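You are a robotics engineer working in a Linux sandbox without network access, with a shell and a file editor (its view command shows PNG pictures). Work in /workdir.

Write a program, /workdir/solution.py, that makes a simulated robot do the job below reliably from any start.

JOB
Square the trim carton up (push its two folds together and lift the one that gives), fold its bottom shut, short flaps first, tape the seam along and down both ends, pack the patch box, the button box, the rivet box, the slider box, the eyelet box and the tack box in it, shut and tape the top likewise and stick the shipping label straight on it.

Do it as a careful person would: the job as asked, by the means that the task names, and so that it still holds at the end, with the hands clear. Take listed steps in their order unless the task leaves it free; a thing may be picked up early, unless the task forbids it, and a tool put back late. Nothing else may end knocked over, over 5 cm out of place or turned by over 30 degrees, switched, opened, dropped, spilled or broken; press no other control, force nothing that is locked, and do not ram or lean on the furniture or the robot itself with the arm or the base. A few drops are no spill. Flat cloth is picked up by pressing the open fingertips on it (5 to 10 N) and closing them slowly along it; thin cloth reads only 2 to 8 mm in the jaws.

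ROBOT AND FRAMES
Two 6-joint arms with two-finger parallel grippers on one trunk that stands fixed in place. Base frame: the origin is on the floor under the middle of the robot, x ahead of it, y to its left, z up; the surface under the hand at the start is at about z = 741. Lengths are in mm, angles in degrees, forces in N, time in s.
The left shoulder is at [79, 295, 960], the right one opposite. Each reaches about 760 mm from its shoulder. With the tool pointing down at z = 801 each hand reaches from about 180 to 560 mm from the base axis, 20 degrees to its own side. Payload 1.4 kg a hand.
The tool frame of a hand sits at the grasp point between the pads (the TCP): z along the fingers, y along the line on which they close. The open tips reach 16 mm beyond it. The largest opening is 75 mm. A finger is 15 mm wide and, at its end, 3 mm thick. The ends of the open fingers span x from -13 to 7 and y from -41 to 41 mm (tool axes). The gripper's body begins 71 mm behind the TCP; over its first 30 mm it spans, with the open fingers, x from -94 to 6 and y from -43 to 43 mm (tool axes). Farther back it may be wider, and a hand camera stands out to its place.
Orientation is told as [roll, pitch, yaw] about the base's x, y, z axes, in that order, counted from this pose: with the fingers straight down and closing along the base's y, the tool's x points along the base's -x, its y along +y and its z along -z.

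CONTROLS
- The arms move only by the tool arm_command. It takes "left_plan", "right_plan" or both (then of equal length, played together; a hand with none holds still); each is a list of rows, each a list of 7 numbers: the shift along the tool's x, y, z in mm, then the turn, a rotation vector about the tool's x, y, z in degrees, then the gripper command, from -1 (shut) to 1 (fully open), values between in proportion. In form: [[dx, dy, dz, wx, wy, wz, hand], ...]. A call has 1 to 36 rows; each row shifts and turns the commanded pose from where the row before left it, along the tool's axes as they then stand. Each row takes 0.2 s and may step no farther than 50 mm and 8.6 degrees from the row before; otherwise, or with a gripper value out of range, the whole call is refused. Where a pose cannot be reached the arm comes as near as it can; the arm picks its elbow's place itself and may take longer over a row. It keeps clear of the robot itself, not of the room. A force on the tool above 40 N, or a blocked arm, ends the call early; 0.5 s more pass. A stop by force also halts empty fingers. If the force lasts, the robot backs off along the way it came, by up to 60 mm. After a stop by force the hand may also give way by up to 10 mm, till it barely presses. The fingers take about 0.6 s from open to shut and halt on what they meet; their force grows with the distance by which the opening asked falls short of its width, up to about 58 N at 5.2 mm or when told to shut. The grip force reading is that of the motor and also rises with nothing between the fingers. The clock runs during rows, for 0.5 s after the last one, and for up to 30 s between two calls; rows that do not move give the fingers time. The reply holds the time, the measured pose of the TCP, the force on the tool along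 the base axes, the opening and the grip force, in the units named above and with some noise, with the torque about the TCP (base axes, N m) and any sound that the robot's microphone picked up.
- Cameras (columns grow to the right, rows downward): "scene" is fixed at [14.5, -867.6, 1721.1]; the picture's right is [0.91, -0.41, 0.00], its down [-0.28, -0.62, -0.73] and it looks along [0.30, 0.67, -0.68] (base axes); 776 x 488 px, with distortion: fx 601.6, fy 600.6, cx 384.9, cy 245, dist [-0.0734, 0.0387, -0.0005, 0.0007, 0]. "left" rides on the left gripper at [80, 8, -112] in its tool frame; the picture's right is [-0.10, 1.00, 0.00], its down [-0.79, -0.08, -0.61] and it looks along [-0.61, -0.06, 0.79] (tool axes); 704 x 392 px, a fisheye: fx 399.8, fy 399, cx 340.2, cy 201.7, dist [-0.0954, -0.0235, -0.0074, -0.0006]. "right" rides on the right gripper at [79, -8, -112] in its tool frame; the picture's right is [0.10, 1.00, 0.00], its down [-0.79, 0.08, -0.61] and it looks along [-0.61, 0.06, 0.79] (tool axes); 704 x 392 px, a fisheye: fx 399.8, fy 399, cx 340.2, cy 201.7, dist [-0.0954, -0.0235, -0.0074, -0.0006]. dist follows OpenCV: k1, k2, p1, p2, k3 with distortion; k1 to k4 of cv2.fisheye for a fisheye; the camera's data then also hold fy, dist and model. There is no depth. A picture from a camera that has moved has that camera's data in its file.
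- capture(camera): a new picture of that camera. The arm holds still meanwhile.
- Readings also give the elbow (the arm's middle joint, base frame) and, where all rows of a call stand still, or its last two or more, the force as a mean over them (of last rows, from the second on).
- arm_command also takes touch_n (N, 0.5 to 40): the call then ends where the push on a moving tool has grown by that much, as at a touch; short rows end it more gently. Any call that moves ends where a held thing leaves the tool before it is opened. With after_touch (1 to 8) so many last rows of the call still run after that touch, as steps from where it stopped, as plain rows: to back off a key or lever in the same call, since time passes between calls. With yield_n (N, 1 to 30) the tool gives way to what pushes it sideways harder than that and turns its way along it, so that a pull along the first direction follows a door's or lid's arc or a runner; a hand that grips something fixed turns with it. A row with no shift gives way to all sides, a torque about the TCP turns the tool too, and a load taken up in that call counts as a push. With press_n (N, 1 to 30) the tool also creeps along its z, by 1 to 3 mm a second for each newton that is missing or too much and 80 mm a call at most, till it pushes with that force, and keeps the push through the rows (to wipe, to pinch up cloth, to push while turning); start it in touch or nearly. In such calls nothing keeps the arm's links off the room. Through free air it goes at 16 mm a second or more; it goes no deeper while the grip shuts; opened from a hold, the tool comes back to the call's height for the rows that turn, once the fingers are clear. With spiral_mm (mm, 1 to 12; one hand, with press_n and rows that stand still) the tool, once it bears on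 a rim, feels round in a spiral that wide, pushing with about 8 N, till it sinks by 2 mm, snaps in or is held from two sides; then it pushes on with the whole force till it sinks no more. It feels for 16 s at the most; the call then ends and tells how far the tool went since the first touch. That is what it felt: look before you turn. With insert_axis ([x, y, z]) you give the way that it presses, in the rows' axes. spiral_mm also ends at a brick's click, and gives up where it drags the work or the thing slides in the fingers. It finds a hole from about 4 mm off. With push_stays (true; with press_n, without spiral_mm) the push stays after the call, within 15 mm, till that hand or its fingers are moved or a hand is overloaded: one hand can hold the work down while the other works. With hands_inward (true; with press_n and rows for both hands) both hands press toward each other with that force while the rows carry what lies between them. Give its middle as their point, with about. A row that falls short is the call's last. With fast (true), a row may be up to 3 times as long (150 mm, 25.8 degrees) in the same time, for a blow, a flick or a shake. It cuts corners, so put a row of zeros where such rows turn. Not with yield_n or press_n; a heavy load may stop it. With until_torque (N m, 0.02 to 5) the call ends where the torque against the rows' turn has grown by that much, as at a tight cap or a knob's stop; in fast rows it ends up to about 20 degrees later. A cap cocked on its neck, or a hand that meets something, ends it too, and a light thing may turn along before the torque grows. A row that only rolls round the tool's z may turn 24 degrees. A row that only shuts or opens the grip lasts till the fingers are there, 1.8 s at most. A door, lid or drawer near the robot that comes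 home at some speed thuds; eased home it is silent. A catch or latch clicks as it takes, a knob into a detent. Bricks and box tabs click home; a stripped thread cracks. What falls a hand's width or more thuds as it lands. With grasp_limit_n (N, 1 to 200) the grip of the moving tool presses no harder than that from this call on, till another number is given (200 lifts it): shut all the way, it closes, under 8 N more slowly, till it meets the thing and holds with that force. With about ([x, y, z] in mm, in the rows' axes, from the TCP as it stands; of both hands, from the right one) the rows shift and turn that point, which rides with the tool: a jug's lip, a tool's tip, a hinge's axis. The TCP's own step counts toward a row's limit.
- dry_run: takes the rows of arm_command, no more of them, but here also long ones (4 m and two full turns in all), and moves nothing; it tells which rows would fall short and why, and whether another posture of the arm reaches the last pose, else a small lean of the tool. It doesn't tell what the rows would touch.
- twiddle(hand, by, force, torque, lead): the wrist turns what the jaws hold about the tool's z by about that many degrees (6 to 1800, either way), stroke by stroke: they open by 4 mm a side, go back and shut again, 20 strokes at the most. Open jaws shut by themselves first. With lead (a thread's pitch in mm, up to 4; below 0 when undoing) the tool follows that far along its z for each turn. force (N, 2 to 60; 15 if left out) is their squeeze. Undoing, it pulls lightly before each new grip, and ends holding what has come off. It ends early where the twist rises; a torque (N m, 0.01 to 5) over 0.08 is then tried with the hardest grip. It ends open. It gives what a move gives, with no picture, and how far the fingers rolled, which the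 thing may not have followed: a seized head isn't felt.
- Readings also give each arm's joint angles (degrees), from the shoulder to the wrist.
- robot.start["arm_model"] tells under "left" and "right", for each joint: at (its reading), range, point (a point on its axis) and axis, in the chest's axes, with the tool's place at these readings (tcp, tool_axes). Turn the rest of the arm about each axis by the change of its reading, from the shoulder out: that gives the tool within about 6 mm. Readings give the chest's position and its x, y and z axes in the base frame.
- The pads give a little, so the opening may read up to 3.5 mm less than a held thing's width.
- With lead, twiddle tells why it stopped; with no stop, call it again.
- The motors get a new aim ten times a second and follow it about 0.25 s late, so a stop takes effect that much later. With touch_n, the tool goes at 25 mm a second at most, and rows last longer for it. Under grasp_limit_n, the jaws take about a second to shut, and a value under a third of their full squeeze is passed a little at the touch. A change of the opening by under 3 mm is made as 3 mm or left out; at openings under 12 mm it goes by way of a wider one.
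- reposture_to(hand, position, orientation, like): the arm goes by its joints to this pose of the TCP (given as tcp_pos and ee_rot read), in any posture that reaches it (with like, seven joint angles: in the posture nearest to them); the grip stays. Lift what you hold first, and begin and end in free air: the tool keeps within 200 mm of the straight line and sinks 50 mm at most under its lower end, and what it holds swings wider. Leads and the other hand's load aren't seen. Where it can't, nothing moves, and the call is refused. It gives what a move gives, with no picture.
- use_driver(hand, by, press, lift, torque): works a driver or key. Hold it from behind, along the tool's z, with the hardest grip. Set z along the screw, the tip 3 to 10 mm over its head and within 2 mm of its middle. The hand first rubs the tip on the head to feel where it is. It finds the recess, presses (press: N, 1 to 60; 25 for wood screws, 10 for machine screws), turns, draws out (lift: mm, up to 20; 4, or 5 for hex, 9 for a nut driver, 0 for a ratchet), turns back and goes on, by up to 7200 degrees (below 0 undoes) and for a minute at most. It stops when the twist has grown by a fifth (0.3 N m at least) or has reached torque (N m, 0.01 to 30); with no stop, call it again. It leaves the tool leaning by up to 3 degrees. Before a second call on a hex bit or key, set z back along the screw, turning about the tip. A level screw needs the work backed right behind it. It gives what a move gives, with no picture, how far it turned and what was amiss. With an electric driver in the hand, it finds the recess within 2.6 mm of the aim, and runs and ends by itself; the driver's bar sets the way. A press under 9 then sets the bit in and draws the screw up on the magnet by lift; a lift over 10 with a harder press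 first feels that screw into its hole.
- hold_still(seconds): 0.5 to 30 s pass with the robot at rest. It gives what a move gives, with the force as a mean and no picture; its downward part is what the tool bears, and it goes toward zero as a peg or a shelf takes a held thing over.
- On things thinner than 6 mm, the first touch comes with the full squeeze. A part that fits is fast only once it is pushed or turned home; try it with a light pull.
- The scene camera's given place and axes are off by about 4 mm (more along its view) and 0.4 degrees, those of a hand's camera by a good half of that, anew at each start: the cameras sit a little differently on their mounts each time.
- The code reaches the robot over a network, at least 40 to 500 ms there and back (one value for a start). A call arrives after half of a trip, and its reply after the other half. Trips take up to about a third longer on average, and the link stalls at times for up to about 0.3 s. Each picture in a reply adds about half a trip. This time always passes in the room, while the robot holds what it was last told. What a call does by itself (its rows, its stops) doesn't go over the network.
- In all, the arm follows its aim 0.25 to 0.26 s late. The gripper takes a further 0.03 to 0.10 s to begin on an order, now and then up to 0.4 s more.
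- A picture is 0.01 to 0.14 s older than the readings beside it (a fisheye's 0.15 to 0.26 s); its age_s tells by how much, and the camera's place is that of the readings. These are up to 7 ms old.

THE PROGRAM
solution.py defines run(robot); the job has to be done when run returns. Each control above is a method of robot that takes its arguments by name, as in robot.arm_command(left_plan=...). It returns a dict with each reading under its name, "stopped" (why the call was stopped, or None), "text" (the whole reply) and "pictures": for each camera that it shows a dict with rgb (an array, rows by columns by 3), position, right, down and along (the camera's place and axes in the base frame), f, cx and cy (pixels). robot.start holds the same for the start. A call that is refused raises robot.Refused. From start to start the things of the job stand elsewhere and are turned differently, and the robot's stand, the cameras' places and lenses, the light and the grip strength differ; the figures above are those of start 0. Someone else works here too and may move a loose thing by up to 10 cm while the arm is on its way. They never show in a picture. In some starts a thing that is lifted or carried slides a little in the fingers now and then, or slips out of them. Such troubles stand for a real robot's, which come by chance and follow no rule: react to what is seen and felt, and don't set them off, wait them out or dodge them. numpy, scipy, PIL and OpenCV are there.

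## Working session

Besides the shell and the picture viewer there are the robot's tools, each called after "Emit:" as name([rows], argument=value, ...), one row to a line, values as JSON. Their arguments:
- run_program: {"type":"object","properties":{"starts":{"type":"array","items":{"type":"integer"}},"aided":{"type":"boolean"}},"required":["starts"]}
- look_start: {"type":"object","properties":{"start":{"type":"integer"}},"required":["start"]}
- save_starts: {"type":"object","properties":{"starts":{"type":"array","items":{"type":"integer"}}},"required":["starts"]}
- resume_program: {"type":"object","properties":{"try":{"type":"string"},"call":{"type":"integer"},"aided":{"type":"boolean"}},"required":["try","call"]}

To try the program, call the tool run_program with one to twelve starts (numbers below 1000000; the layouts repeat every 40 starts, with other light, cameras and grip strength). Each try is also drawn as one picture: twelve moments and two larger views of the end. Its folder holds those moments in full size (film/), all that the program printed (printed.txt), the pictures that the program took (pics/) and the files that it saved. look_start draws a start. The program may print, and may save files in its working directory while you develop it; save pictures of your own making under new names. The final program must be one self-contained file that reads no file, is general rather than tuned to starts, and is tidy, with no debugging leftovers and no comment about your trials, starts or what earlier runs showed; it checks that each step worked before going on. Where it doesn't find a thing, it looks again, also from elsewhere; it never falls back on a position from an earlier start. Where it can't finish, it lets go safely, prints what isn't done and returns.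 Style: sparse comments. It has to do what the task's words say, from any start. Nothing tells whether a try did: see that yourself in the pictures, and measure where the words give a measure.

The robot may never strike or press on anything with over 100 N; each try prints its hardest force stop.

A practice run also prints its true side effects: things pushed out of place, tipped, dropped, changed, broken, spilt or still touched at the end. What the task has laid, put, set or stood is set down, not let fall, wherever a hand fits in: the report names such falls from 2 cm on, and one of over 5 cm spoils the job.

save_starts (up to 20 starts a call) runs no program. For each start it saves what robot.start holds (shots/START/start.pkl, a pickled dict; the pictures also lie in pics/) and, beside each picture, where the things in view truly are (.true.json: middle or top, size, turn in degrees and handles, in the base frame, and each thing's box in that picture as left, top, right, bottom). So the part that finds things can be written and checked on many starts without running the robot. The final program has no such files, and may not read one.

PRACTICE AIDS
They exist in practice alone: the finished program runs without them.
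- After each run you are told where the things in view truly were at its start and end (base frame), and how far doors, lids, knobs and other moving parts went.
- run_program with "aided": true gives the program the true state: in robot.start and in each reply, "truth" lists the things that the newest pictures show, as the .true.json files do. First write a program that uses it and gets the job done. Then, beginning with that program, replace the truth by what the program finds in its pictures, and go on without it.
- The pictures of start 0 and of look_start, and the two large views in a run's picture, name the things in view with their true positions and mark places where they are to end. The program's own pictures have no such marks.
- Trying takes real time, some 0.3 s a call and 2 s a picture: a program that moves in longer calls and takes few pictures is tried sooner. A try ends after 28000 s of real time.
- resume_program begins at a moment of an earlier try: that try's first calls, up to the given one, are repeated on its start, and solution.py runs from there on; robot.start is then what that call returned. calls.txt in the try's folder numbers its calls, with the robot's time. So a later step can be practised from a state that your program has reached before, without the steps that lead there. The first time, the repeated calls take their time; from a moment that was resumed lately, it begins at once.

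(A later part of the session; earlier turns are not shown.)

View /workdir/tmp/m.png

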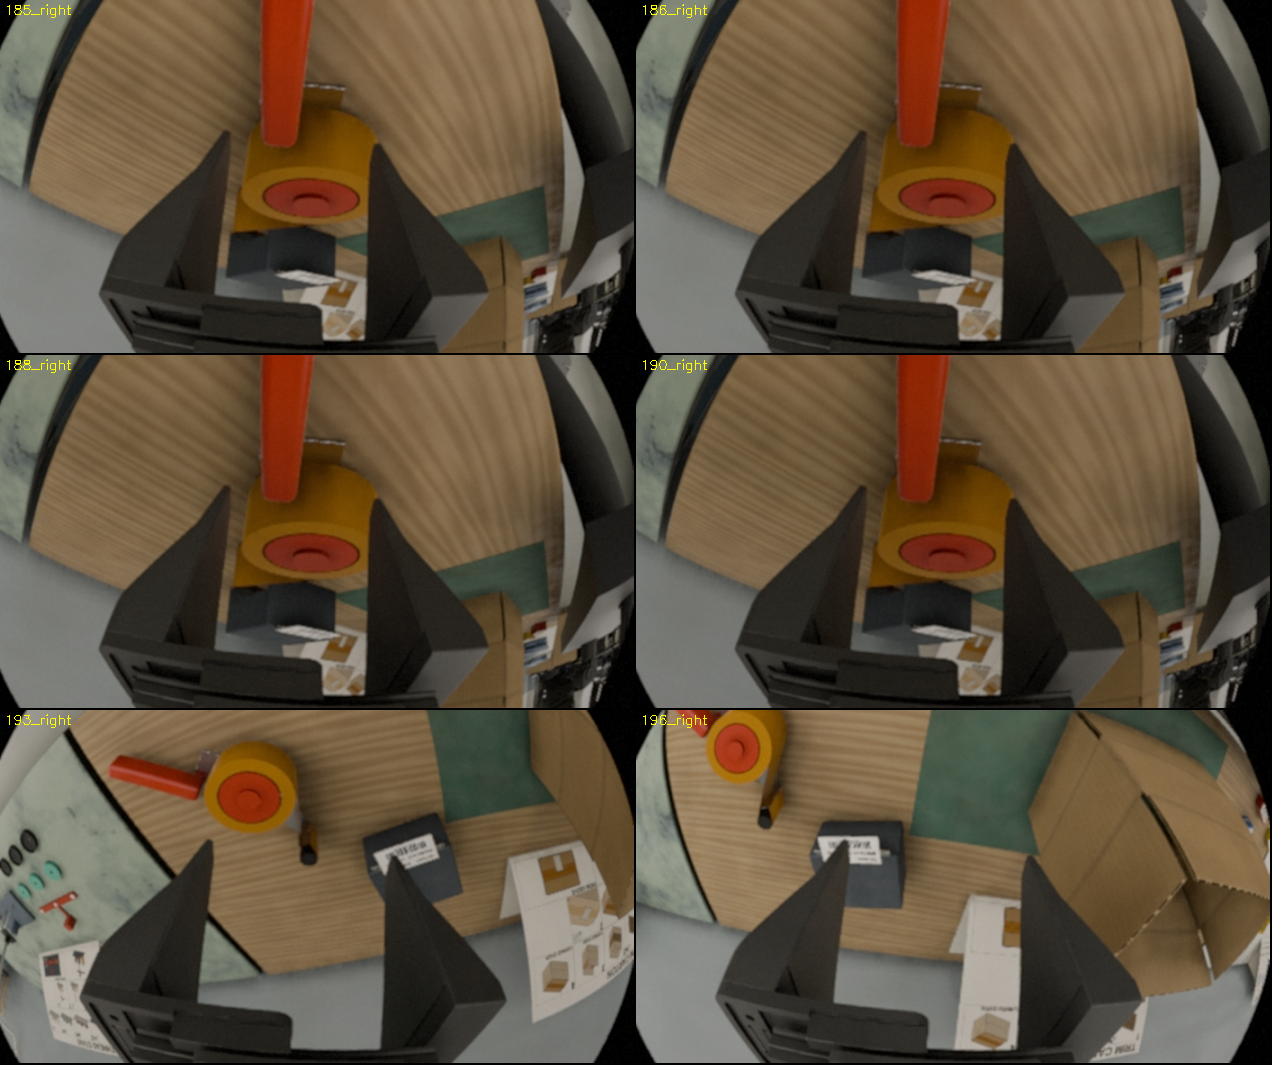

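```bash
cd /workdir && grep -H "left the tool" runs/*/log.txt runs/*/printed.txt 2>/dev/null | cut -c1-110; python3 - <<'E'
import json,re,glob
for f in sorted(glob.glob('runs/*/log.txt')):
    for m in re.finditer(r'STOP #(\d+) stopped in row (\d+) \((\w+) hand\): the held',open(f).read()):
        n,s=int(m[1]),m[3]
        try: S={x['n']:x for x in map(json.loads,open(f.replace('log','state')))}
        except Exception as e: print(f,e); continue
        print(f,n,m[2],s)
        for k in range(n-2,n+1):
            if k in S and 'last' in S[k]: L=S[k]['last']; print('    ',k,L['time_s'],L[s+'_tcp_pos'],L[s+'_ee_rot'],L[s+'_grip_width'],L[s+'_finger_force'])
E
```

```text
runs/034_start7/log.txt:l #100 370,64,1076 -50,61,27 e 8,17,-18 6,-16,-2 F 0,1,-1 w 0.0 stopped in row 6 (left
runs/034_start7/log.txt:r #100 407,-93,1074 47,56,-34 e 20,-50,-13 -11,-9,-7 F 0,-1,0 w 0.0 stopped in row 6 (
runs/057_start18/log.txt:  STOP #55 stopped in row 6 (left hand): the held thing left the tool; the commanded 
runs/057_start18/log.txt:  KEY #55 stopped in row 6 (left hand) the held thing left the tool; the commanded po
runs/057_start5/log.txt:  STOP #39 stopped in row 4 (left hand): the held thing left the tool; the commanded p
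runs/057_start5/log.txt:  KEY #39 stopped in row 4 (left hand) the held thing left the tool; the commanded pos
runs/059_start12/log.txt:  STOP #79 stopped in row 8 (left hand): the held thing left the tool; the commanded 
runs/059_start18/log.txt:  STOP #171 stopped in row 11 (right hand): the held thing left the tool; the command
runs/068_start12/log.txt:  STOP #463 stopped in row 7 (left hand): the held thing left the tool; the commanded
runs/068_start12/log.txt:  STOP #475 stopped in row 2 (left hand): the held thing left the tool; the commanded
runs/076_start14/log.txt:  STOP #196 stopped in row 2 (right hand): the held thing left the tool; the commande
runs/076_start18/log.txt:  STOP #148 stopped in row 5 (right hand): the held thing left the tool; the commande
runs/076_start3/log.txt:  STOP #172 stopped in row 2 (right hand): the held thing left the tool; the commanded
runs/079_start3/log.txt:  STOP #172 stopped in row 2 (right hand): the held thing left the tool; the commanded
runs/079_start3/log.txt:stopped in row 2 (right hand): the held thing left the tool; the commanded pose is now
runs/079_start3/log.txt:{'stopped': 'stopped in row 2 (right hand): the held thing left the tool; the commande
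runs/057_start18/log.txt 55 6 left
     53 90.9 [586.9, 79.1, 784.3] [-2.8, -37.6, 39.2] 52.3 12.7
     54 92.3 [582.9, 82.2, 833.0] [-0.9, -37.0, 38.1] 52.3 12.4
     55 95.4 [536.0, 236.6, 841.7] [-5.9, -17.5, 58.0] 22.1 0.1
runs/057_start5/log.txt 39 4 left
     37 69.9 [702.7, 170.4, 769.6] [-1.0, -43.1, -21.3] 40.0 12.1
     38 71.2 [702.7, 170.4, 769.6] [-1.0, -43.1, -21.3] 40.0 12.3
     39 74.4 [696.2, 173.2, 821.8] [-1.1, -41.5, -21.0] 10.1 0.1
runs/059_start12/log.txt 79 8 left
     77 136.0 [541.8, 223.1, 778.2] [5.1, -14.8, 58.8] 54.1 9.9
     78 137.8 [536.7, 224.1, 813.5] [6.5, -14.1, 58.5] 53.0 13.2
     79 141.0 [309.9, 369.7, 822.6] [5.6, -15.2, 90.0] 36.0 0.1
runs/059_start18/log.txt 171 11 right
     169 272.6 [369.0, -528.5, 762.6] [-1.8, -23.2, -3.1] 21.8 54.5
     170 274.5 [366.3, -527.1, 837.2] [-1.6, -22.9, -3.1] 21.8 55.0
     171 277.6 [339.3, -589.1, 848.5] [-1.0, -24.3, 44.4] 0.0 42.5
runs/068_start12/log.txt 463 7 left
     461 763.9 [509.4, 374.7, 779.0] [-4.4, 1.8, -87.9] 44.2 11.3
     462 765.2 [503.8, 374.3, 815.9] [-6.2, 1.8, -88.0] 44.2 10.9
     463 768.2 [614.7, 299.9, 969.1] [28.7, -9.1, -79.0] 17.3 0.0
runs/068_start12/log.txt 475 2 left
     473 784.7 [565.3, 363.2, 799.7] [-9.9, -31.1, -58.1] 46.9 8.9
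     474 786.0 [503.5, 377.8, 810.5] [-8.1, -31.5, -54.4] 46.9 0.1
     475 787.9 [507.2, 379.1, 803.2] [-6.4, -32.1, -55.2] 19.7 0.0
runs/076_start14/log.txt 196 2 right
     194 348.3 [371.2, -137.5, 866.0] [9.5, -9.1, -3.8] 28.2 2.2
     195 349.5 [370.8, -137.3, 865.8] [9.2, -9.1, -3.7] 28.2 1.1
     196 351.0 [370.8, -137.0, 866.1] [9.4, -9.1, -3.7] 28.2 1.1
runs/076_start18/log.txt 148 5 right
     146 270.1 [369.7, -529.2, 761.1] [-2.0, -23.6, -2.9] 21.8 54.8
     147 272.1 [366.8, -526.1, 837.0] [-1.5, -23.1, -3.2] 21.8 55.0
     148 274.2 [361.6, -563.2, 851.9] [-2.9, -22.5, 19.0] 0.0 42.4
runs/076_start3/log.txt 172 2 right
     170 356.8 [370.7, -129.0, 869.5] [10.7, -13.4, -1.9] 28.1 2.1
     171 358.5 [370.7, -129.5, 869.5] [10.4, -13.5, -1.8] 28.1 1.5
     172 360.6 [370.9, -129.3, 869.7] [10.6, -13.5, -1.9] 28.1 1.4
runs/079_start3/log.txt 172 2 right
     172 360.6 [370.9, -129.1, 869.6] [10.6, -13.5, -1.9] 28.1 2.0
```

```bash
cd /workdir && cat > src/g_tape.py <<'E'

    # ------------------------------------------------------------ the tape gun

    def look_for_gun(self):
        self.gun = self.look_for("right", "tape gun", find_gun)
        self.arms.room["gun"] = gun_blocks(*self.gun)

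    def gun_room(self, flip, *guns):
        with self.arms.supposing(opening(60), "gun", "table"):
            return min(self.arms.ease("right", approach(gun_grip(gun, flip), 90, 40)) for gun in guns)

    def take_gun(self, flip):
        arms, guess = self.arms, self.gun
        arms.travel(right=back(gun_grip(guess, flip), 90), grip=opening(60), still=2)
        gun = fit_gun([arms.picture("right")], guess)
        if gun is None or norm(gun[0] - guess[0]) > 25:
            raise Lost("the tape gun has been moved")
        self.gun, pose = gun, gun_grip(gun, flip)
        del arms.room["gun"]
        arms.reach("right", back(pose, 35), 2, 20)
        arms.reach("right", pose, 2)
        if not 18 < arms.jaws("right", SHUT, grasp_limit_n=200) < 25:
            raise Lost("the tape gun is not in the fingers")
        self.gun_home, self.gun_held = self.gun_home or gun, in_hand(pose, *gun)
        arms.holds["right"], arms.load["right"] = arms.width("right"), gun_spheres(self.gun_held)
        arms.weight["right"] = 4.4, self.gun_held[0] + self.gun_held[1] @ V(45, 15, 0)
        arms.go(right=raised(pose, 40), step=15)
        note("gun w %.1f" % arms.width("right"), self, cams=("right",))

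    def put_gun(self, gun):
        arms = self.arms
        pose = holding(self.gun_held, *gun)
        arms.travel(right=raised(pose, 40), speed=0.7)
        arms.go(right=raised(pose, 3), step=12)
        arms.release("right")
        arms.go(right=pose, rows=4)
        arms.jaws("right", opening(60))
        arms.go(right=[back(pose, 90)] * 3)
        self.gun = fit_gun([arms.picture("right")], gun)
        if self.gun is None:
            raise Lost("the tape gun does not lie where it was put")
        arms.room["gun"] = gun_blocks(*self.gun)

    def regrip_spot(self):
        spots = itertools.product(range(270, 391, 20), range(-680, -419, 20), range(15, 76, 10))
        for x, y, yaw in sorted(spots, key=lambda spot: abs(spot[0] - 330) + abs(spot[1] + 530 - self.aside) / 2 + abs(spot[2] - 45)):
            gun = V(x, y, GUN_HEIGHT) + rz(yaw) @ EX * 35, rz(yaw)
            corners, feeder = footprint(gun_blocks(*gun)), self.arms.room["feeder"]
            if (self.table.holds(corners) and corners[:, 1].max() < self.aside - 280
                    and min(distance(corners, feeder), distance(footprint(feeder), gun_blocks(*gun))) > 22
                    and min(self.gun_room(flip, gun) for flip in (1, -1)) > 8):
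                return gun
        raise Failed("there is no room to regrip the tape gun")

    def move_gun(self, goal):
        for _ in range(5):
            try:
                if self.gun_home and norm(self.gun[0] - goal[0]) < 20 and self.gun[1][:, 0] @ goal[1][:, 0] > cos(10):
                    return
                self.take_gun(max((1, -1), key=lambda flip: min(self.gun_room(flip, self.gun, goal), 8)))
                self.put_gun(goal)
            except Lost as e:
                note("lost: %s" % e)
                self.look_for_gun()
        raise Failed("the tape gun cannot be moved")

    def ready_gun(self):
        """Lays the gun down turned, so that it can be taken in the grip for taping."""
        self.move_gun(self.regrip_spot())

    def return_gun(self):
        self.move_gun(self.gun_home)

    def hold_flaps(self, plan):
        arms = self.arms
        arms.travel(left=plan.astride(50, 72, 85), grip=opening(72))
        self.carton.flaps[[0, 2]] = 90
        del arms.room["carton"]
        arms.go(left=[plan.astride(50, gap, up, 0, force) for up, gap, force in ((50, 72, 2), (35, 62, 12), (18, 52, 15), (0, 48, 17))], step=10)
        self.expect(self.carton)

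    def run_tape(self, plan):
        """Up the far end, along the seam and down the near end, where tilting the gun back cuts the tape."""
        arms = self.arms
        arms.travel(right=plan.gun(-140, 35, -3), speed=0.7, still=2)
        note("over the seam", self, roller=plan.roller, cams=SIDES)
        arms.go(right=[plan.gun(-175, 25, -3), plan.gun(-175, -50, -3)], step=15)
        plan.roll((-155, -56, -3), (-138, -56, -3, 2), (-136, -56, -3, 5), level=True)
        plan.roll((-136, -42, -3, 5, 1), (-136, -27, -3, 5, 1), (-136, -12, -2, 5, 1), (-136, -6, -1, 1.5, 1), (-135, 10, 1, 1, 0), (-122, 13, 3, 1, -2),
                  (-110, 12, 4, 1, -7), (-80, 12, 6, 1, -8), (-48, 12, 7, 1, -10))
        arms.go(left=[plan.astride(60, 48, 12), plan.astride(50, 0, 20, 52), plan.beside(0, 12), plan.beside(16)], step=12)
        plan.roll((-10, 12, 9, 1, -8), (30, 12, 15, 1, -7), (65, 12, 24, 1, -7), (92, 12, 33, 1, -6), (108, 12, 40, 0, -5), (124, 10, 47, 0, -2))
        plan.roll((136, -4, 51), (136, -22, 52), (134, -22, 52, -2), (134, -24, 52, -5, -1), level=True)
        plan.roll(*((134, up, 51, -6, -2) for up in (-36, -49, -62)))
        for lean in range(42, 17, -4):
            if plan.cut:
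                break
            plan.roll((134, -62, lean, -4, -1))
        plan.roll((134, -62, lean), (155, -62, lean), (170, -40, lean))
        arms.go(left=plan.beside(0, 60))
        arms.travel(left=ASIDE)
        arms.go(right=[plan.gun(*row) for row in ((170, 0, 25), (160, 70, 25), (160, 120, 15))], step=15)

    def tape(self):
        arms, plan = self.arms, None
        for _ in range(4):
            try:
                if self.gun_room(-1, self.gun) < 4:
                    self.ready_gun()
                rest = self.gun
                self.take_gun(-1)
                plan = Taping(arms, self.carton, self.gun_held)
                self.hold_flaps(plan)
                self.run_tape(plan)
                self.put_gun(rest)
            except Lost as e:
                note("lost: %s" % e)
                self.look_for_gun()
            if self.watch().flaps[[0, 2]].min() > 80 and plan and plan.cut:
                return
        raise Failed("the tape does not hold the flaps")
E
python3 - <<'E'
import sys; sys.path.insert(0,'tmp')
from ed import *
sub('src/e_grips.py','self.roller, self.trim = held[0] + held[1] @ ROLLER, np.zeros(3)','self.roller, self.trim, self.cut = held[0] + held[1] @ ROLLER, np.zeros(3), False')
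sub('src/e_grips.py','''            miss = carton.top() + carton.seam * row[0]''','''            self.cut |= "snap" in str(self.arms.last.get("heard"))
            miss = carton.top() + carton.seam * row[0]''')
sub('src/e_grips.py','NO_LOAD = np.zeros((0, 4))\n','')
between('src/h_boxes.py','    def look_for(self, name):','    def pick(self','''    def look_for_box(self, name):
        self.mind_boxes(name)
        self.boxes[name] = self.look_for("left", name, lambda views: find_box(views, name))
        self.mind_boxes()

''')
s=open('src/h_boxes.py').read().replace('self.look_for(name)','self.look_for_box(name)').replace('''        arms.jaws(s, OPEN)
        arms.load[s] = NO_LOAD
''','''        arms.release(s)
        arms.jaws(s, OPEN)
''').replace('''        arms.jaws("left", opening(2 * half[1] + 7))
        arms.load["left"] = NO_LOAD
''','''        arms.release("left")
        arms.jaws("left", opening(2 * half[1] + 7))
''').replace('''        held = centre * V(1, 0, 1), R
''','''        held, arms.holds[s] = (centre * V(1, 0, 1), R), width - abs(how[3]) / 3
''')
open('src/h_boxes.py','w').write(s)
sub('src/f_job.py','''    def park(self, s):''','''    def let_go(self):
        """Opens both hands, and draws back those that are down among the things."""
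        arms = self.arms
        for s in SIDES:
            arms.release(s)
            if arms.clearance({side: arms.aim(side) for side in SIDES}, [s]) < 15 or arms.point(s, TIP)[2] < TABLE + 90:
                arms.jaws(s, max(arms.grip[s], opening(arms.width(s) + 15)))
                arms.go(step=15, **{s: back(arms.pose(s), 55)})

    def look_for(self, first, name, find):
        """Looks the table over, with one hand and then the other, till a thing is found."""
        self.let_go()
        for s in (first, OTHER[first]):
            self.park(OTHER[s])
            for joints in SEARCH:
                self.arms.travel(grip=OPEN, still=2, **{s: V(*joints)})
                found = find([self.arms.picture(s)])
                if found:
                    return found
        raise Failed("the %s is not to be seen" % name)

    def park(self, s):''')
sub('mk.py','''d = {"stopped": None, "time_s": s.t, "text": ""}''','''d = {"stopped": None, "time_s": s.t, "text": "", "heard": "snap" if getattr(s, "snap", 0) else ""}''')
sub('mk.py','''        s.t += 0.2 * len(left_plan or right_plan) + 0.8''','''        s.t += 0.2 * len(left_plan or right_plan) + 0.8
        f = sys._getframe(1); s.snap = False
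        while f: s.snap |= f.f_code.co_name == "run_tape" and f.f_locals.get("lean", 99) < 39; f = f.f_back''')
sub('mk.py','''21.8 if h == "right" else 2.5''','''21.8 if h == "right" else 2.5; s.w[h] = s.held[h]''')
sub('devlib.py','''    if t is None and guess: print("   gun not seen"); return guess
''','''    if t is None and guess: print("   gun not seen"); return guess
    if t is None and len(views) == 1: keep("search", views, "gun"); return None
''')
E
S=0 python3 mk.py t1.py | grep -v "load-carton" | cut -c1-150; S=0 V=1 DRY=1 python3 mk.py t1.py | sed -n '/== 6/,/== 7/p' | cut -c1-170 | tail -32
```

```text
mock ok, 1104 s (cpu 19)
== 0 look the table over: call 30, t=43 (real 1)
== 1 make room for the carton: call 94, t=150 (real 3)
== 2 square the carton up: call 130, t=217 (real 2)
== 3 stand it bottom up: call 146, t=254 (real 1)
== 4 get the tape gun ready: call 159, t=275 (real 0)
== 5 fold the short bottom flaps: call 190, t=323 (real 1)
== 6 fold the long bottom flaps: call 223, t=376 (real 1)
! #256 guard:arm/finger=44
! #257 guard:arm/finger=44
! #258 guard:arm/finger=44
! #259 guard:arm/finger=44
! #260 guard:arm/finger=43
! #261 guard:arm/finger=43
== 7 tape the bottom: call 279, t=486 (real 1)
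== 8 turn the carton over: call 303, t=542 (real 2)
! #326 l:cam-carton5=6
! #327 l:cam-carton5=6
! #328 l:cam-carton5=6
! #342 l:cam-carton5=5 l:arm-carton7=0
! #343 l:cam-carton5=5 l:arm-carton7=0
! #344 l:cam-carton5=5 l:arm-carton7=0
! #358 l:cam-carton5=6
! #359 l:cam-carton5=6
! #360 l:cam-carton5=5
! #373 l:cam-carton5=5
! #374 l:cam-carton5=5
! #375 l:cam-carton5=6
== 9 pack the boxes: call 425, t=764 (real 3)
== 10 fold the short top flaps: call 456, t=812 (real 1)
== 11 fold the long top flaps: call 489, t=867 (real 1)
! #522 guard:arm/finger=51
! #523 guard:arm/finger=52
! #524 guard:arm/finger=51
! #525 guard:arm/finger=53
! #526 guard:arm/finger=55
! #527 r:cam-fixed0=-1
== 12 tape the top: call 545, t=977 (real 1)
== 13 put the tape gun back: call 558, t=997 (real 0)
== 14 stick the label on: call 599, t=1092 (real 2)

! #254 r:load-carton5=-11 r:load-carton6=-12
#254 roll (124, 10, 47, 0, -2)
! #255 r:load-carton1=-12 r:load-carton5=-12 r:load-carton6=-10 guard:arm/finger=47
#255 roll (136, -4, 51)
! #256 guard:arm/finger=44
#256 roll (136, -22, 52)
! #257 guard:arm/finger=44
#257 roll (134, -22, 52, -2)
! #258 guard:arm/finger=44
#258 roll (134, -24, 52, -5, -1)
! #259 guard:arm/finger=44
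#259 roll (134, -36, 51, -6, -2)
! #260 guard:arm/finger=43
#260 roll (134, -49, 51, -6, -2)
! #261 guard:arm/finger=43
#261 roll (134, -62, 51, -6, -2)
! #262 guard:arm/finger=45 r:load-carton1=-10
#262 roll (134, -62, 42, -4, -1)
! #263 r:load-carton1=-11
  KEY #263 heard snap
#263 roll (134, -62, 38, -4, -1)
! #264 r:load-carton1=-12
  KEY #264 heard snap
#264 roll (134, -62, 34)
  KEY #265 heard snap
#265 roll (155, -62, 34)
  KEY #266 heard snap
#266 roll (170, -40, 34)
  KEY #267 heard snap
  KEY #268 heard snap
  KEY #269 heard snap
== 7 tape the bottom: call 279, t=486 (real 1)
```

```bash
cd /workdir && python3 - <<'E'
import sys; sys.path.insert(0,'tmp')
from ed import *
sub('src/g_tape.py','plan.roll(*((134, up, 51, -6, -2) for up in (-36, -49, -62)))','plan.roll((134, -36, 51, -6, -2), (134, -49, 50, -6, -2), (134, -62, 47, -6, -2))')
sub('src/h_boxes.py','''        arms.reach(s, back(pose, 30), 3, 20)
''','''        arms.reach(s, back(pose, 30), 3, 20)
        fit_box([arms.picture(s)], name, box)
''')
E
S=3 python3 mk.py t1.py | grep -v "load-carton" | cut -c1-150 | tail -12
```

```text
== 9 pack the boxes: call 434, t=752 (real 3)
== 10 fold the short top flaps: call 465, t=799 (real 1)
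== 11 fold the long top flaps: call 498, t=854 (real 1)
! #531 r:wrist-fixed2=5
! #532 r:wrist-fixed2=5
! #533 r:wrist-fixed2=5
! #534 r:wrist-fixed2=6
! #536 r:cam-fixed0=3
== 12 tape the top: call 554, t=964 (real 1)
== 13 put the tape gun back: call 567, t=985 (real 0)
== 14 stick the label on: call 608, t=1079 (real 2)
```

Emit:
run_program(starts=[0,1,2,3,4,5,6,8,9,10,13,14], aided=true)

```text
start 0: the program ran to its end; ended at 1128 s after 655 calls; force stops 0; side effects: none; picture: runs/081_start0/film.png
truly, at the start (base frame, mm): trim carton middle [466.0, -51.0, 743.0], turned -84.0 degrees; patch box middle [420.0, 376.0, 758.0], turned -73.0 degrees; trim carton inside top [422.0, -55.0, 829.0], turned -84.0 degrees; button box middle [430.0, 225.0, 757.0], turned -72.0 degrees; rivet box middle [296.0, 271.0, 755.0], turned 54.0 degrees; slider box middle [338.0, 183.0, 755.0], turned -52.0 degrees; eyelet box middle [531.0, 209.0, 754.0], turned -103.0 degrees; tack box middle [624.0, 232.0, 754.0], turned -42.0 degrees; shipping label middle [613.0, -339.0, 815.0], turned -113.0 degrees; trim carton left bottom flap middle [373.0, -25.0, 750.0], turned to 0.0 degrees (shut 90.0, open 0.0); trim carton front bottom flap middle [373.0, -60.0, 743.0], turned to 0.0 degrees (shut 90.0, open 0.0); trim carton left wall middle [463.0, -16.0, 750.0], turned to 2.0 degrees (shut 90.0, open 0.0); trim carton back bottom flap middle [391.0, -229.0, 753.0], turned to 0.0 degrees (shut 90.0, open 0.0); trim carton right bottom flap middle [398.0, -264.0, 746.0], turned to -0.0 degrees (shut 90.0, open 0.0); trim carton back wall middle [484.0, -219.0, 753.0], turned to 178.0 degrees (shut 90.0, open 0.0); trim carton left top flap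 middle [552.0, -6.0, 750.0], turned to 0.0 degrees (shut 90.0, open 0.0)
truly, at the end (base frame, mm): trim carton middle [507.0, -19.0, 793.0], turned -104.0 degrees; shipping label middle [380.0, 13.0, 846.0], turned -12.0 degrees; trim carton right top flap middle [402.0, -77.0, 836.0], turned to 96.1 degrees (shut 90.0, open 0.0); trim carton back top flap middle [379.0, 6.0, 844.0], turned to 90.3 degrees (shut 90.0, open 0.0); trim carton left top flap middle [443.0, 75.0, 839.0], turned to 91.7 degrees (shut 90.0, open 0.0); trim carton right wall middle [393.0, -119.0, 793.0], turned to 87.7 degrees (shut 90.0, open 0.0); trim carton back wall middle [337.0, 17.0, 793.0], turned to 92.3 degrees (shut 90.0, open 0.0); trim carton front top flap middle [466.0, -8.0, 844.0], turned to 90.2 degrees (shut 90.0, open 0.0); trim carton left wall middle [452.0, 117.0, 793.0], turned to 87.7 degrees (shut 90.0, open 0.0)
truly, parts that move: trim carton left bottom flap turns from 90 (shut) to 0 (open) degrees: 0 at the start, 0 to 161.6 on the way, 90.1 at the end; trim carton front bottom flap turns from 90 (shut) to 0 (open) degrees: 0 at the start, -1.2 to 90.4 on the way, 90 at the end; trim carton left wall turns from 90 (shut) to 0 (open) degrees: 2 at the start, 2 to 135 on the way, 87.7 at the end; trim carton back bottom flap turns from 90 (shut) to 0 (open) degrees: 0 at the start, -0.9 to 90.5 on the way, 90 at the end; trim carton right bottom flap turns from 90 (shut) to 0 (open) degrees: -0 at the start, -0 to 162.1 on the way, 92.3 at the end; trim carton back wall turns from 90 (shut) to 0 (open) degrees: 178 at the start, 45 to 178 on the way, 92.3 at the end; trim carton left top flap turns from 90 (shut) to 0 (open) degrees: 0 at the start, 0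 to 159.7 on the way, 91.7 at the end; trim carton right wall turns from 90 (shut) to 0 (open) degrees: 2 at the start, 2 to 135 on the way, 87.7 at the end

start 1: the program ran to its end; ended at 467 s after 252 calls; force stops 0; side effects: tc gun is still touched; picture: runs/081_start1/film.png
truly, at the start (base frame, mm): trim carton middle [342.0, -19.0, 743.0], turned -97.0 degrees; patch box middle [456.0, 438.0, 758.0], turned -52.0 degrees; trim carton inside top [298.0, -14.0, 829.0], turned -97.0 degrees; button box middle [512.0, 243.0, 757.0], turned -115.0 degrees; rivet box middle [247.0, 388.0, 755.0], turned -45.0 degrees; slider box middle [533.0, 341.0, 755.0], turned -175.0 degrees; eyelet box middle [378.0, 281.0, 754.0], turned -123.0 degrees; tack box middle [584.0, -9.0, 754.0], turned 135.0 degrees; shipping label middle [567.0, -272.0, 815.0], turned -91.0 degrees; trim carton front bottom flap middle [249.0, -8.0, 743.0], turned to 0.0 degrees (shut 90.0, open 0.0); trim carton left bottom flap middle [257.0, 26.0, 750.0], turned to 0.0 degrees (shut 90.0, open 0.0); trim carton back bottom flap middle [229.0, -177.0, 753.0], turned to 0.0 degrees (shut 90.0, open 0.0); trim carton left wall middle [347.0, 16.0, 750.0], turned to 2.0 degrees (shut 90.0, open 0.0); trim carton back wall middle [322.0, -188.0, 753.0], turned to 178.0 degrees (shut 90.0, open 0.0); trim carton front top flap middle [436.0, -30.0, 743.0], turned to 0.0 degrees (shut 90.0, open 0.0); trim carton left top flap middle [436.0, 5.0, 750.0], turned to 0.0 degrees (shut 90.0, open 0.0)
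truly, at the end (base frame, mm): trim carton middle [614.0, 201.0, 915.0], turned -93.0 degrees; patch box middle [456.0, 438.0, 758.0], turned -52.0 degrees; trim carton inside top [658.0, 198.0, 829.0], turned -93.0 degrees; button box middle [371.0, 503.0, 757.0], turned 120.0 degrees; rivet box middle [247.0, 388.0, 755.0], turned -45.0 degrees; slider box middle [533.0, 345.0, 755.0], turned 180.0 degrees; eyelet box middle [346.0, 292.0, 754.0], turned 167.0 degrees; tack box middle [352.0, 401.0, 754.0], turned -90.0 degrees; shipping label middle [544.0, -328.0, 815.0], turned -91.0 degrees; label feeder middle [605.0, -330.0, 777.0], turned -91.0 degrees; red tape gun middle [657.0, -252.0, 812.0], turned 93.0 degrees; trim carton left top flap middle [530.0, 323.0, 828.0], turned to 0.4 degrees (shut 90.0, open 0.0); trim carton front top flap middle [520.0, 206.0, 914.0], turned to 1.4 degrees (shut 90.0, open 0.0); trim carton left wall middle [620.0, 319.0, 828.0], turned to 87.7 degrees (shut 90.0, open 0.0); trim carton right wall middle [607.0, 76.0, 829.0], turned to 87.7 degrees (shut 90.0, open 0.0); carton leaflet middle [794.0, 79.0, 873.0], turned -87.0 degrees
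truly, parts that move: trim carton front bottom flap turns from 90 (shut) to 0 (open) degrees: 0 at the start, -0.5 to 90.4 on the way, 90.3 at the end; trim carton left bottom flap turns from 90 (shut) to 0 (open) degrees: 0 at the start, 0 to 162.3 on the way, 92.6 at the end; trim carton back bottom flap turns from 90 (shut) to 0 (open) degrees: 0 at the start, -1.5 to 90.5 on the way, 90.5 at the end; trim carton left wall turns from 90 (shut) to 0 (open) degrees: 2 at the start, 2 to 135 on the way, 87.7 at the end; trim carton back wall turns from 90 (shut) to 0 (open) degrees: 178 at the start, 45 to 178 on the way, 92.2 at the end; trim carton front top flap turns from 90 (shut) to 0 (open) degrees: 0 at the start, -0.8 to 3.3 on the way, 1.4 at the end; trim carton left top flap turns from 90 (shut) to 0 (open) degrees: 0 at the start, 0 to 0.5 on the way, 0.4 at the end; trim carton back top flap turns from 90 (shut) to 0 (open) degrees: 0 at the start, 0 to 3.9 on the way, 3.9 at the end

start 2: the program ran to its end; ended at 931 s after 473 calls; force stops 0; side effects: none; picture: runs/081_start2/film.png
truly, at the start (base frame, mm): trim carton middle [453.0, 23.0, 743.0], turned -85.0 degrees; patch box middle [511.0, 215.0, 758.0], turned 114.0 degrees; trim carton inside top [408.0, 19.0, 829.0], turned -85.0 degrees; button box middle [377.0, 221.0, 757.0], turned -176.0 degrees; rivet box middle [315.0, 308.0, 755.0], turned 86.0 degrees; slider box middle [503.0, 320.0, 755.0], turned -102.0 degrees; eyelet box middle [622.0, 213.0, 754.0], turned -16.0 degrees; tack box middle [385.0, 351.0, 754.0], turned -140.0 degrees; shipping label middle [538.0, -352.0, 815.0], turned -94.0 degrees; trim carton front bottom flap middle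 [359.0, 15.0, 743.0], turned to 0.0 degrees (shut 90.0, open 0.0); trim carton left bottom flap middle [360.0, 51.0, 750.0], turned to 0.0 degrees (shut 90.0, open 0.0); trim carton back bottom flap middle [373.0, -154.0, 753.0], turned to 0.0 degrees (shut 90.0, open 0.0); trim carton right bottom flap middle [379.0, -189.0, 746.0], turned to -0.0 degrees (shut 90.0, open 0.0); trim carton left wall middle [450.0, 58.0, 750.0], turned to 2.0 degrees (shut 90.0, open 0.0); trim carton back wall middle [466.0, -146.0, 753.0], turned to 178.0 degrees (shut 90.0, open 0.0); trim carton right wall middle [469.0, -182.0, 746.0], turned to 2.0 degrees (shut 90.0, open 0.0)
truly, at the end (base frame, mm): trim carton middle [472.0, 12.0, 793.0], turned -105.0 degrees; eyelet box middle [391.0, 464.0, 760.0], turned 135.0 degrees; tack box middle [385.0, 351.0, 754.0], turned -140.0 degrees; shipping label middle [538.0, -352.0, 815.0], turned -94.0 degrees; trim carton left wall middle [420.0, 149.0, 793.0], turned to 87.7 degrees (shut 90.0, open 0.0); red tape gun middle [364.0, -533.0, 769.0], turned 46.0 degrees; trim carton left bottom flap middle [410.0, 107.0, 749.0], turned to 93.1 degrees (shut 90.0, open 0.0); trim carton back wall middle [303.0, 52.0, 793.0], turned to 92.3 degrees (shut 90.0, open 0.0); trim carton back top flap middle [303.0, 52.0, 887.0], turned to -0.3 degrees (shut 90.0, open 0.0); trim carton back bottom flap middle [345.0, 40.0, 743.0], turned to 90.3 degrees (shut 90.0, open 0.0)
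truly, parts that move: trim carton front bottom flap turns from 90 (shut) to 0 (open) degrees: 0 at the start, -0.8 to 90.5 on the way, 90.3 at the end; trim carton left bottom flap turns from 90 (shut) to 0 (open) degrees: 0 at the start, 0 to 164.4 on the way, 93.1 at the end; trim carton back bottom flap turns from 90 (shut) to 0 (open) degrees: 0 at the start, 0 to 90.5 on the way, 90.3 at the end; trim carton right bottom flap turns from 90 (shut) to 0 (open) degrees: -0 at the start, -0 to 162.3 on the way, 90 at the end; trim carton left wall turns from 90 (shut) to 0 (open) degrees: 2 at the start, 2 to 135 on the way, 87.7 at the end; trim carton back wall turns from 90 (shut) to 0 (open) degrees: 178 at the start, 45 to 178 on the way, 92.3 at the end; trim carton right wall turns from 90 (shut) to 0 (open) degrees: 2 at the start, 2 to 135 on the way, 87.7 at the end; trim carton back top flap turns from 90 (shut) to 0 (open) degrees: 0 at the start, -1 to 1.3 on the way, -0.3 at the end

start 3: the program ran to its end; ended at 1476 s after 686 calls; force stops 0; side effects: none; picture: runs/081_start3/film.png
truly, at the start (base frame, mm): trim carton middle [462.0, -82.0, 743.0], turned -87.0 degrees; patch box middle [710.0, 221.0, 758.0], turned -60.0 degrees; trim carton inside top [417.0, -84.0, 829.0], turned -87.0 degrees; button box middle [416.0, 364.0, 757.0], turned 39.0 degrees; rivet box middle [369.0, 121.0, 755.0], turned -10.0 degrees; slider box middle [369.0, 206.0, 755.0], turned -163.0 degrees; eyelet box middle [551.0, 203.0, 754.0], turned 8.0 degrees; tack box middle [584.0, 285.0, 754.0], turned -96.0 degrees; shipping label middle [643.0, -463.0, 815.0], turned -63.0 degrees; trim carton front bottom flap middle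 [368.0, -87.0, 743.0], turned to 0.0 degrees (shut 90.0, open 0.0); trim carton left bottom flap middle [370.0, -52.0, 750.0], turned to 0.0 degrees (shut 90.0, open 0.0); trim carton back bottom flap middle [377.0, -257.0, 753.0], turned to 0.0 degrees (shut 90.0, open 0.0); trim carton left wall middle [460.0, -47.0, 750.0], turned to 2.0 degrees (shut 90.0, open 0.0); trim carton back wall middle [471.0, -252.0, 753.0], turned to 178.0 degrees (shut 90.0, open 0.0); trim carton left top flap middle [550.0, -42.0, 750.0], turned to 0.0 degrees (shut 90.0, open 0.0); trim carton front top flap middle [556.0, -77.0, 743.0], turned to 0.0 degrees (shut 90.0, open 0.0)
truly, at the end (base frame, mm): trim carton middle [509.0, -17.0, 793.0], turned -104.0 degrees; shipping label middle [378.0, 17.0, 846.0], turned -13.0 degrees; trim carton right top flap middle [403.0, -75.0, 835.0], turned to 97.3 degrees (shut 90.0, open 0.0); trim carton back top flap middle [381.0, 9.0, 844.0], turned to 90.3 degrees (shut 90.0, open 0.0); trim carton left top flap middle [445.0, 77.0, 836.0], turned to 94.9 degrees (shut 90.0, open 0.0); trim carton right wall middle [393.0, -117.0, 793.0], turned to 87.7 degrees (shut 90.0, open 0.0); trim carton back wall middle [339.0, 20.0, 793.0], turned to 92.3 degrees (shut 90.0, open 0.0); trim carton front top flap middle [467.0, -6.0, 844.0], turned to 90.3 degrees (shut 90.0, open 0.0); trim carton left wall middle [454.0, 119.0, 793.0], turned to 87.7 degrees (shut 90.0, open 0.0); trim carton front bottom flap middle [467.0, -6.0, 743.0], turned to 90.0 degrees (shut 90.0, open 0.0)
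truly, parts that move: trim carton front bottom flap turns from 90 (shut) to 0 (open) degrees: 0 at the start, -0.5 to 90.5 on the way, 90 at the end; trim carton left bottom flap turns from 90 (shut) to 0 (open) degrees: 0 at the start, 0 to 163.2 on the way, 92.8 at the end; trim carton back bottom flap turns from 90 (shut) to 0 (open) degrees: 0 at the start, -0.6 to 90.4 on the way, 90 at the end; trim carton left wall turns from 90 (shut) to 0 (open) degrees: 2 at the start, 2 to 135 on the way, 87.7 at the end; trim carton back wall turns from 90 (shut) to 0 (open) degrees: 178 at the start, 45 to 178 on the way, 92.3 at the end; trim carton left top flap turns from 90 (shut) to 0 (open) degrees: 0 at the start, 0 to 161 on the way, 94.9 at the end; trim carton front top flap turns from 90 (shut) to 0 (open) degrees: 0 at the start, 0 to 90.4 on the way, 90.3 at the end; trim carton back top flap turns from 90 (shut) to 0 (open) degrees: 0 at the start, -1.1 to 90.5 on the way, 90.3 at the end

start 4: the program ran to its end; ended at 1368 s after 698 calls; force stops 0; side effects: none; picture: runs/081_start4/film.png
truly, at the start (base frame, mm): trim carton middle [383.0, -156.0, 743.0], turned -87.0 degrees; patch box middle [352.0, 107.0, 758.0], turned -91.0 degrees; trim carton inside top [339.0, -159.0, 829.0], turned -87.0 degrees; button box middle [420.0, 200.0, 757.0], turned 48.0 degrees; rivet box middle [263.0, 120.0, 755.0], turned 94.0 degrees; slider box middle [604.0, 83.0, 755.0], turned -53.0 degrees; eyelet box middle [646.0, 258.0, 754.0], turned -143.0 degrees; tack box middle [450.0, 108.0, 754.0], turned 40.0 degrees; shipping label middle [528.0, -514.0, 815.0], turned -80.0 degrees; trim carton left bottom flap middle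 [292.0, -126.0, 750.0], turned to 0.0 degrees (shut 90.0, open 0.0); trim carton front bottom flap middle [289.0, -161.0, 743.0], turned to 0.0 degrees (shut 90.0, open 0.0); trim carton left wall middle [381.0, -121.0, 750.0], turned to 2.0 degrees (shut 90.0, open 0.0); trim carton back bottom flap middle [298.0, -331.0, 753.0], turned to 0.0 degrees (shut 90.0, open 0.0); trim carton back wall middle [391.0, -326.0, 753.0], turned to 178.0 degrees (shut 90.0, open 0.0); trim carton left top flap middle [471.0, -117.0, 750.0], turned to 0.0 degrees (shut 90.0, open 0.0); trim carton front top flap middle [477.0, -152.0, 743.0], turned to 0.0 degrees (shut 90.0, open 0.0)
truly, at the end (base frame, mm): trim carton middle [512.0, -14.0, 793.0], turned -102.0 degrees; shipping label middle [379.0, 13.0, 846.0], turned -11.0 degrees; trim carton right top flap middle [409.0, -77.0, 835.0], turned to 96.4 degrees (shut 90.0, open 0.0); trim carton back top flap middle [383.0, 6.0, 844.0], turned to 90.3 degrees (shut 90.0, open 0.0); trim carton left top flap middle [444.0, 77.0, 838.0], turned to 93.2 degrees (shut 90.0, open 0.0); trim carton right wall middle [402.0, -119.0, 793.0], turned to 87.7 degrees (shut 90.0, open 0.0); trim carton back wall middle [341.0, 15.0, 793.0], turned to 92.3 degrees (shut 90.0, open 0.0); trim carton front top flap middle [470.0, -5.0, 844.0], turned to 90.2 degrees (shut 90.0, open 0.0); trim carton left wall middle [452.0, 120.0, 793.0], turned to 87.7 degrees (shut 90.0, open 0.0); trim carton front bottom flap middle [470.0, -5.0, 743.0], turned to 90.0 degrees (shut 90.0, open 0.0)
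truly, parts that move: trim carton left bottom flap turns from 90 (shut) to 0 (open) degrees: 0 at the start, 0 to 166.1 on the way, 93.5 at the end; trim carton front bottom flap turns from 90 (shut) to 0 (open) degrees: 0 at the start, -0.7 to 90.5 on the way, 90 at the end; trim carton left wall turns from 90 (shut) to 0 (open) degrees: 2 at the start, 2 to 135 on the way, 87.7 at the end; trim carton back bottom flap turns from 90 (shut) to 0 (open) degrees: 0 at the start, -0.4 to 90.5 on the way, 90 at the end; trim carton back wall turns from 90 (shut) to 0 (open) degrees: 178 at the start, 45 to 178 on the way, 92.3 at the end; trim carton left top flap turns from 90 (shut) to 0 (open) degrees: 0 at the start, 0 to 158.8 on the way, 93.2 at the end; trim carton front top flap turns from 90 (shut) to 0 (open) degrees: 0 at the start, 0 to 90.4 on the way, 90.2 at the end; trim carton back top flap turns from 90 (shut) to 0 (open) degrees: 0 at the start, -1.5 to 90.5 on the way, 90.3 at the end

start 5: the program ran to its end; ended at 1249 s after 663 calls; force stops 0; side effects: none; picture: runs/081_start5/film.png
truly, at the start (base frame, mm): trim carton middle [466.0, 71.0, 743.0], turned -88.0 degrees; patch box middle [614.0, 432.0, 758.0], turned -42.0 degrees; trim carton inside top [421.0, 69.0, 829.0], turned -88.0 degrees; button box middle [502.0, 502.0, 757.0], turned -113.0 degrees; rivet box middle [321.0, 325.0, 755.0], turned 88.0 degrees; slider box middle [412.0, 406.0, 755.0], turned 147.0 degrees; eyelet box middle [521.0, 358.0, 754.0], turned -137.0 degrees; tack box middle [708.0, 171.0, 754.0], turned 140.0 degrees; shipping label middle [582.0, -309.0, 815.0], turned -83.0 degrees; trim carton back bottom flap middle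 [378.0, -102.0, 753.0], turned to 0.0 degrees (shut 90.0, open 0.0); trim carton front bottom flap middle [372.0, 68.0, 743.0], turned to 0.0 degrees (shut 90.0, open 0.0); trim carton left bottom flap middle [375.0, 103.0, 750.0], turned to 0.0 degrees (shut 90.0, open 0.0); trim carton back wall middle [472.0, -99.0, 753.0], turned to 178.0 degrees (shut 90.0, open 0.0); trim carton left wall middle [465.0, 106.0, 750.0], turned to 2.0 degrees (shut 90.0, open 0.0); trim carton back top flap middle [565.0, -96.0, 753.0], turned to 0.0 degrees (shut 90.0, open 0.0); trim carton front top flap middle [560.0, 74.0, 743.0], turned to 0.0 degrees (shut 90.0, open 0.0)
truly, at the end (base frame, mm): trim carton middle [505.0, -15.0, 793.0], turned -104.0 degrees; shipping label middle [374.0, 14.0, 846.0], turned -14.0 degrees; trim carton right top flap middle [399.0, -74.0, 835.0], turned to 96.6 degrees (shut 90.0, open 0.0); trim carton back top flap middle [377.0, 10.0, 844.0], turned to 90.3 degrees (shut 90.0, open 0.0); trim carton left top flap middle [440.0, 79.0, 837.0], turned to 93.7 degrees (shut 90.0, open 0.0); trim carton right wall middle [390.0, -116.0, 793.0], turned to 87.7 degrees (shut 90.0, open 0.0); trim carton back wall middle [335.0, 20.0, 793.0], turned to 92.3 degrees (shut 90.0, open 0.0); trim carton front top flap middle [463.0, -5.0, 844.0], turned to 90.3 degrees (shut 90.0, open 0.0); trim carton left wall middle [449.0, 121.0, 793.0], turned to 87.7 degrees (shut 90.0, open 0.0); trim carton left bottom flap middle [440.0, 79.0, 750.0], turned to 95.0 degrees (shut 90.0, open 0.0)
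truly, parts that move: trim carton back bottom flap turns from 90 (shut) to 0 (open) degrees: 0 at the start, -0.9 to 90.5 on the way, 90 at the end; trim carton front bottom flap turns from 90 (shut) to 0 (open) degrees: 0 at the start, -0.7 to 90.5 on the way, 90 at the end; trim carton left bottom flap turns from 90 (shut) to 0 (open) degrees: 0 at the start, 0 to 168.8 on the way, 95 at the end; trim carton back wall turns from 90 (shut) to 0 (open) degrees: 178 at the start, 45 to 178 on the way, 92.3 at the end; trim carton left wall turns from 90 (shut) to 0 (open) degrees: 2 at the start, 2 to 135 on the way, 87.7 at the end; trim carton back top flap turns from 90 (shut) to 0 (open) degrees: 0 at the start, -1.4 to 90.5 on the way, 90.3 at the end; trim carton front top flap turns from 90 (shut) to 0 (open) degrees: 0 at the start, -0.3 to 90.4 on the way, 90.3 at the end; trim carton left top flap turns from 90 (shut) to 0 (open) degrees: 0 at the start, 0 to 160.9 on the way, 93.7 at the end

start 6: the program ran to its end; ended at 586 s after 337 calls; force stops 0; side effects: tc carton left bottom is still touched; tc gun is still touched; picture: runs/081_start6/film.png
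truly, at the start (base frame, mm): patch box middle [575.0, 169.0, 758.0], turned 164.0 degrees; trim carton inside top [421.0, -66.0, 829.0], turned -113.0 degrees; button box middle [389.0, 138.0, 757.0], turned 0.0 degrees; rivet box middle [449.0, 224.0, 755.0], turned -52.0 degrees; slider box middle [294.0, 305.0, 755.0], turned 178.0 degrees; eyelet box middle [591.0, 302.0, 754.0], turned 178.0 degrees; tack box middle [679.0, 185.0, 754.0], turned 3.0 degrees; shipping label middle [523.0, -462.0, 815.0], turned -88.0 degrees; trim carton back bottom flap middle [309.0, -203.0, 753.0], turned to 0.0 degrees (shut 90.0, open 0.0); trim carton front bottom flap middle [376.0, -47.0, 743.0], turned to 0.0 degrees (shut 90.0, open 0.0); trim carton left bottom flap middle [393.0, -16.0, 750.0], turned to 0.0 degrees (shut 90.0, open 0.0); trim carton right bottom flap middle [299.0, -237.0, 746.0], turned to -0.0 degrees (shut 90.0, open 0.0); trim carton back wall middle [396.0, -240.0, 753.0], turned to 178.0 degrees (shut 90.0, open 0.0); trim carton left wall middle [476.0, -51.0, 750.0], turned to 2.0 degrees (shut 90.0, open 0.0); trim carton right wall middle [382.0, -272.0, 746.0], turned to 2.0 degrees (shut 90.0, open 0.0); trim carton back top flap middle [482.0, -276.0, 753.0], turned to 0.0 degrees (shut 90.0, open 0.0)
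truly, at the end (base frame, mm): trim carton middle [378.0, 66.0, 877.0], turned 20.0 degrees; patch box middle [329.0, 398.0, 758.0], turned -105.0 degrees; trim carton inside top [348.0, 148.0, 921.0], turned 20.0 degrees; button box middle [433.0, 379.0, 757.0], turned -75.0 degrees; slider box middle [294.0, 305.0, 755.0], turned 178.0 degrees; eyelet box middle [591.0, 302.0, 754.0], turned 178.0 degrees; tack box middle [491.0, 460.0, 754.0], turned 120.0 degrees; shipping label middle [523.0, -462.0, 815.0], turned -88.0 degrees; trim carton left bottom flap middle [271.0, 118.0, 899.0], turned to 124.4 degrees (shut 90.0, open 0.0); trim carton left wall middle [237.0, 107.0, 877.0], turned to 87.3 degrees (shut 90.0, open 0.0); red tape gun middle [377.0, -392.0, 795.0], turned 61.0 degrees; trim carton back wall middle [326.0, 232.0, 876.0], turned to 92.7 degrees (shut 90.0, open 0.0); trim carton back bottom flap middle [325.0, 233.0, 970.0], turned to -1.3 degrees (shut 90.0, open 0.0); trim carton left top flap middle [238.0, 107.0, 787.0], turned to 0.6 degrees (shut 90.0, open 0.0); trim carton front bottom flap middle [377.0, 69.0, 971.0], turned to 2.6 degrees (shut 90.0, open 0.0); trim carton right bottom flap middle [427.0, 179.0, 938.0], turned to 70.7 degrees (shut 90.0, open 0.0)
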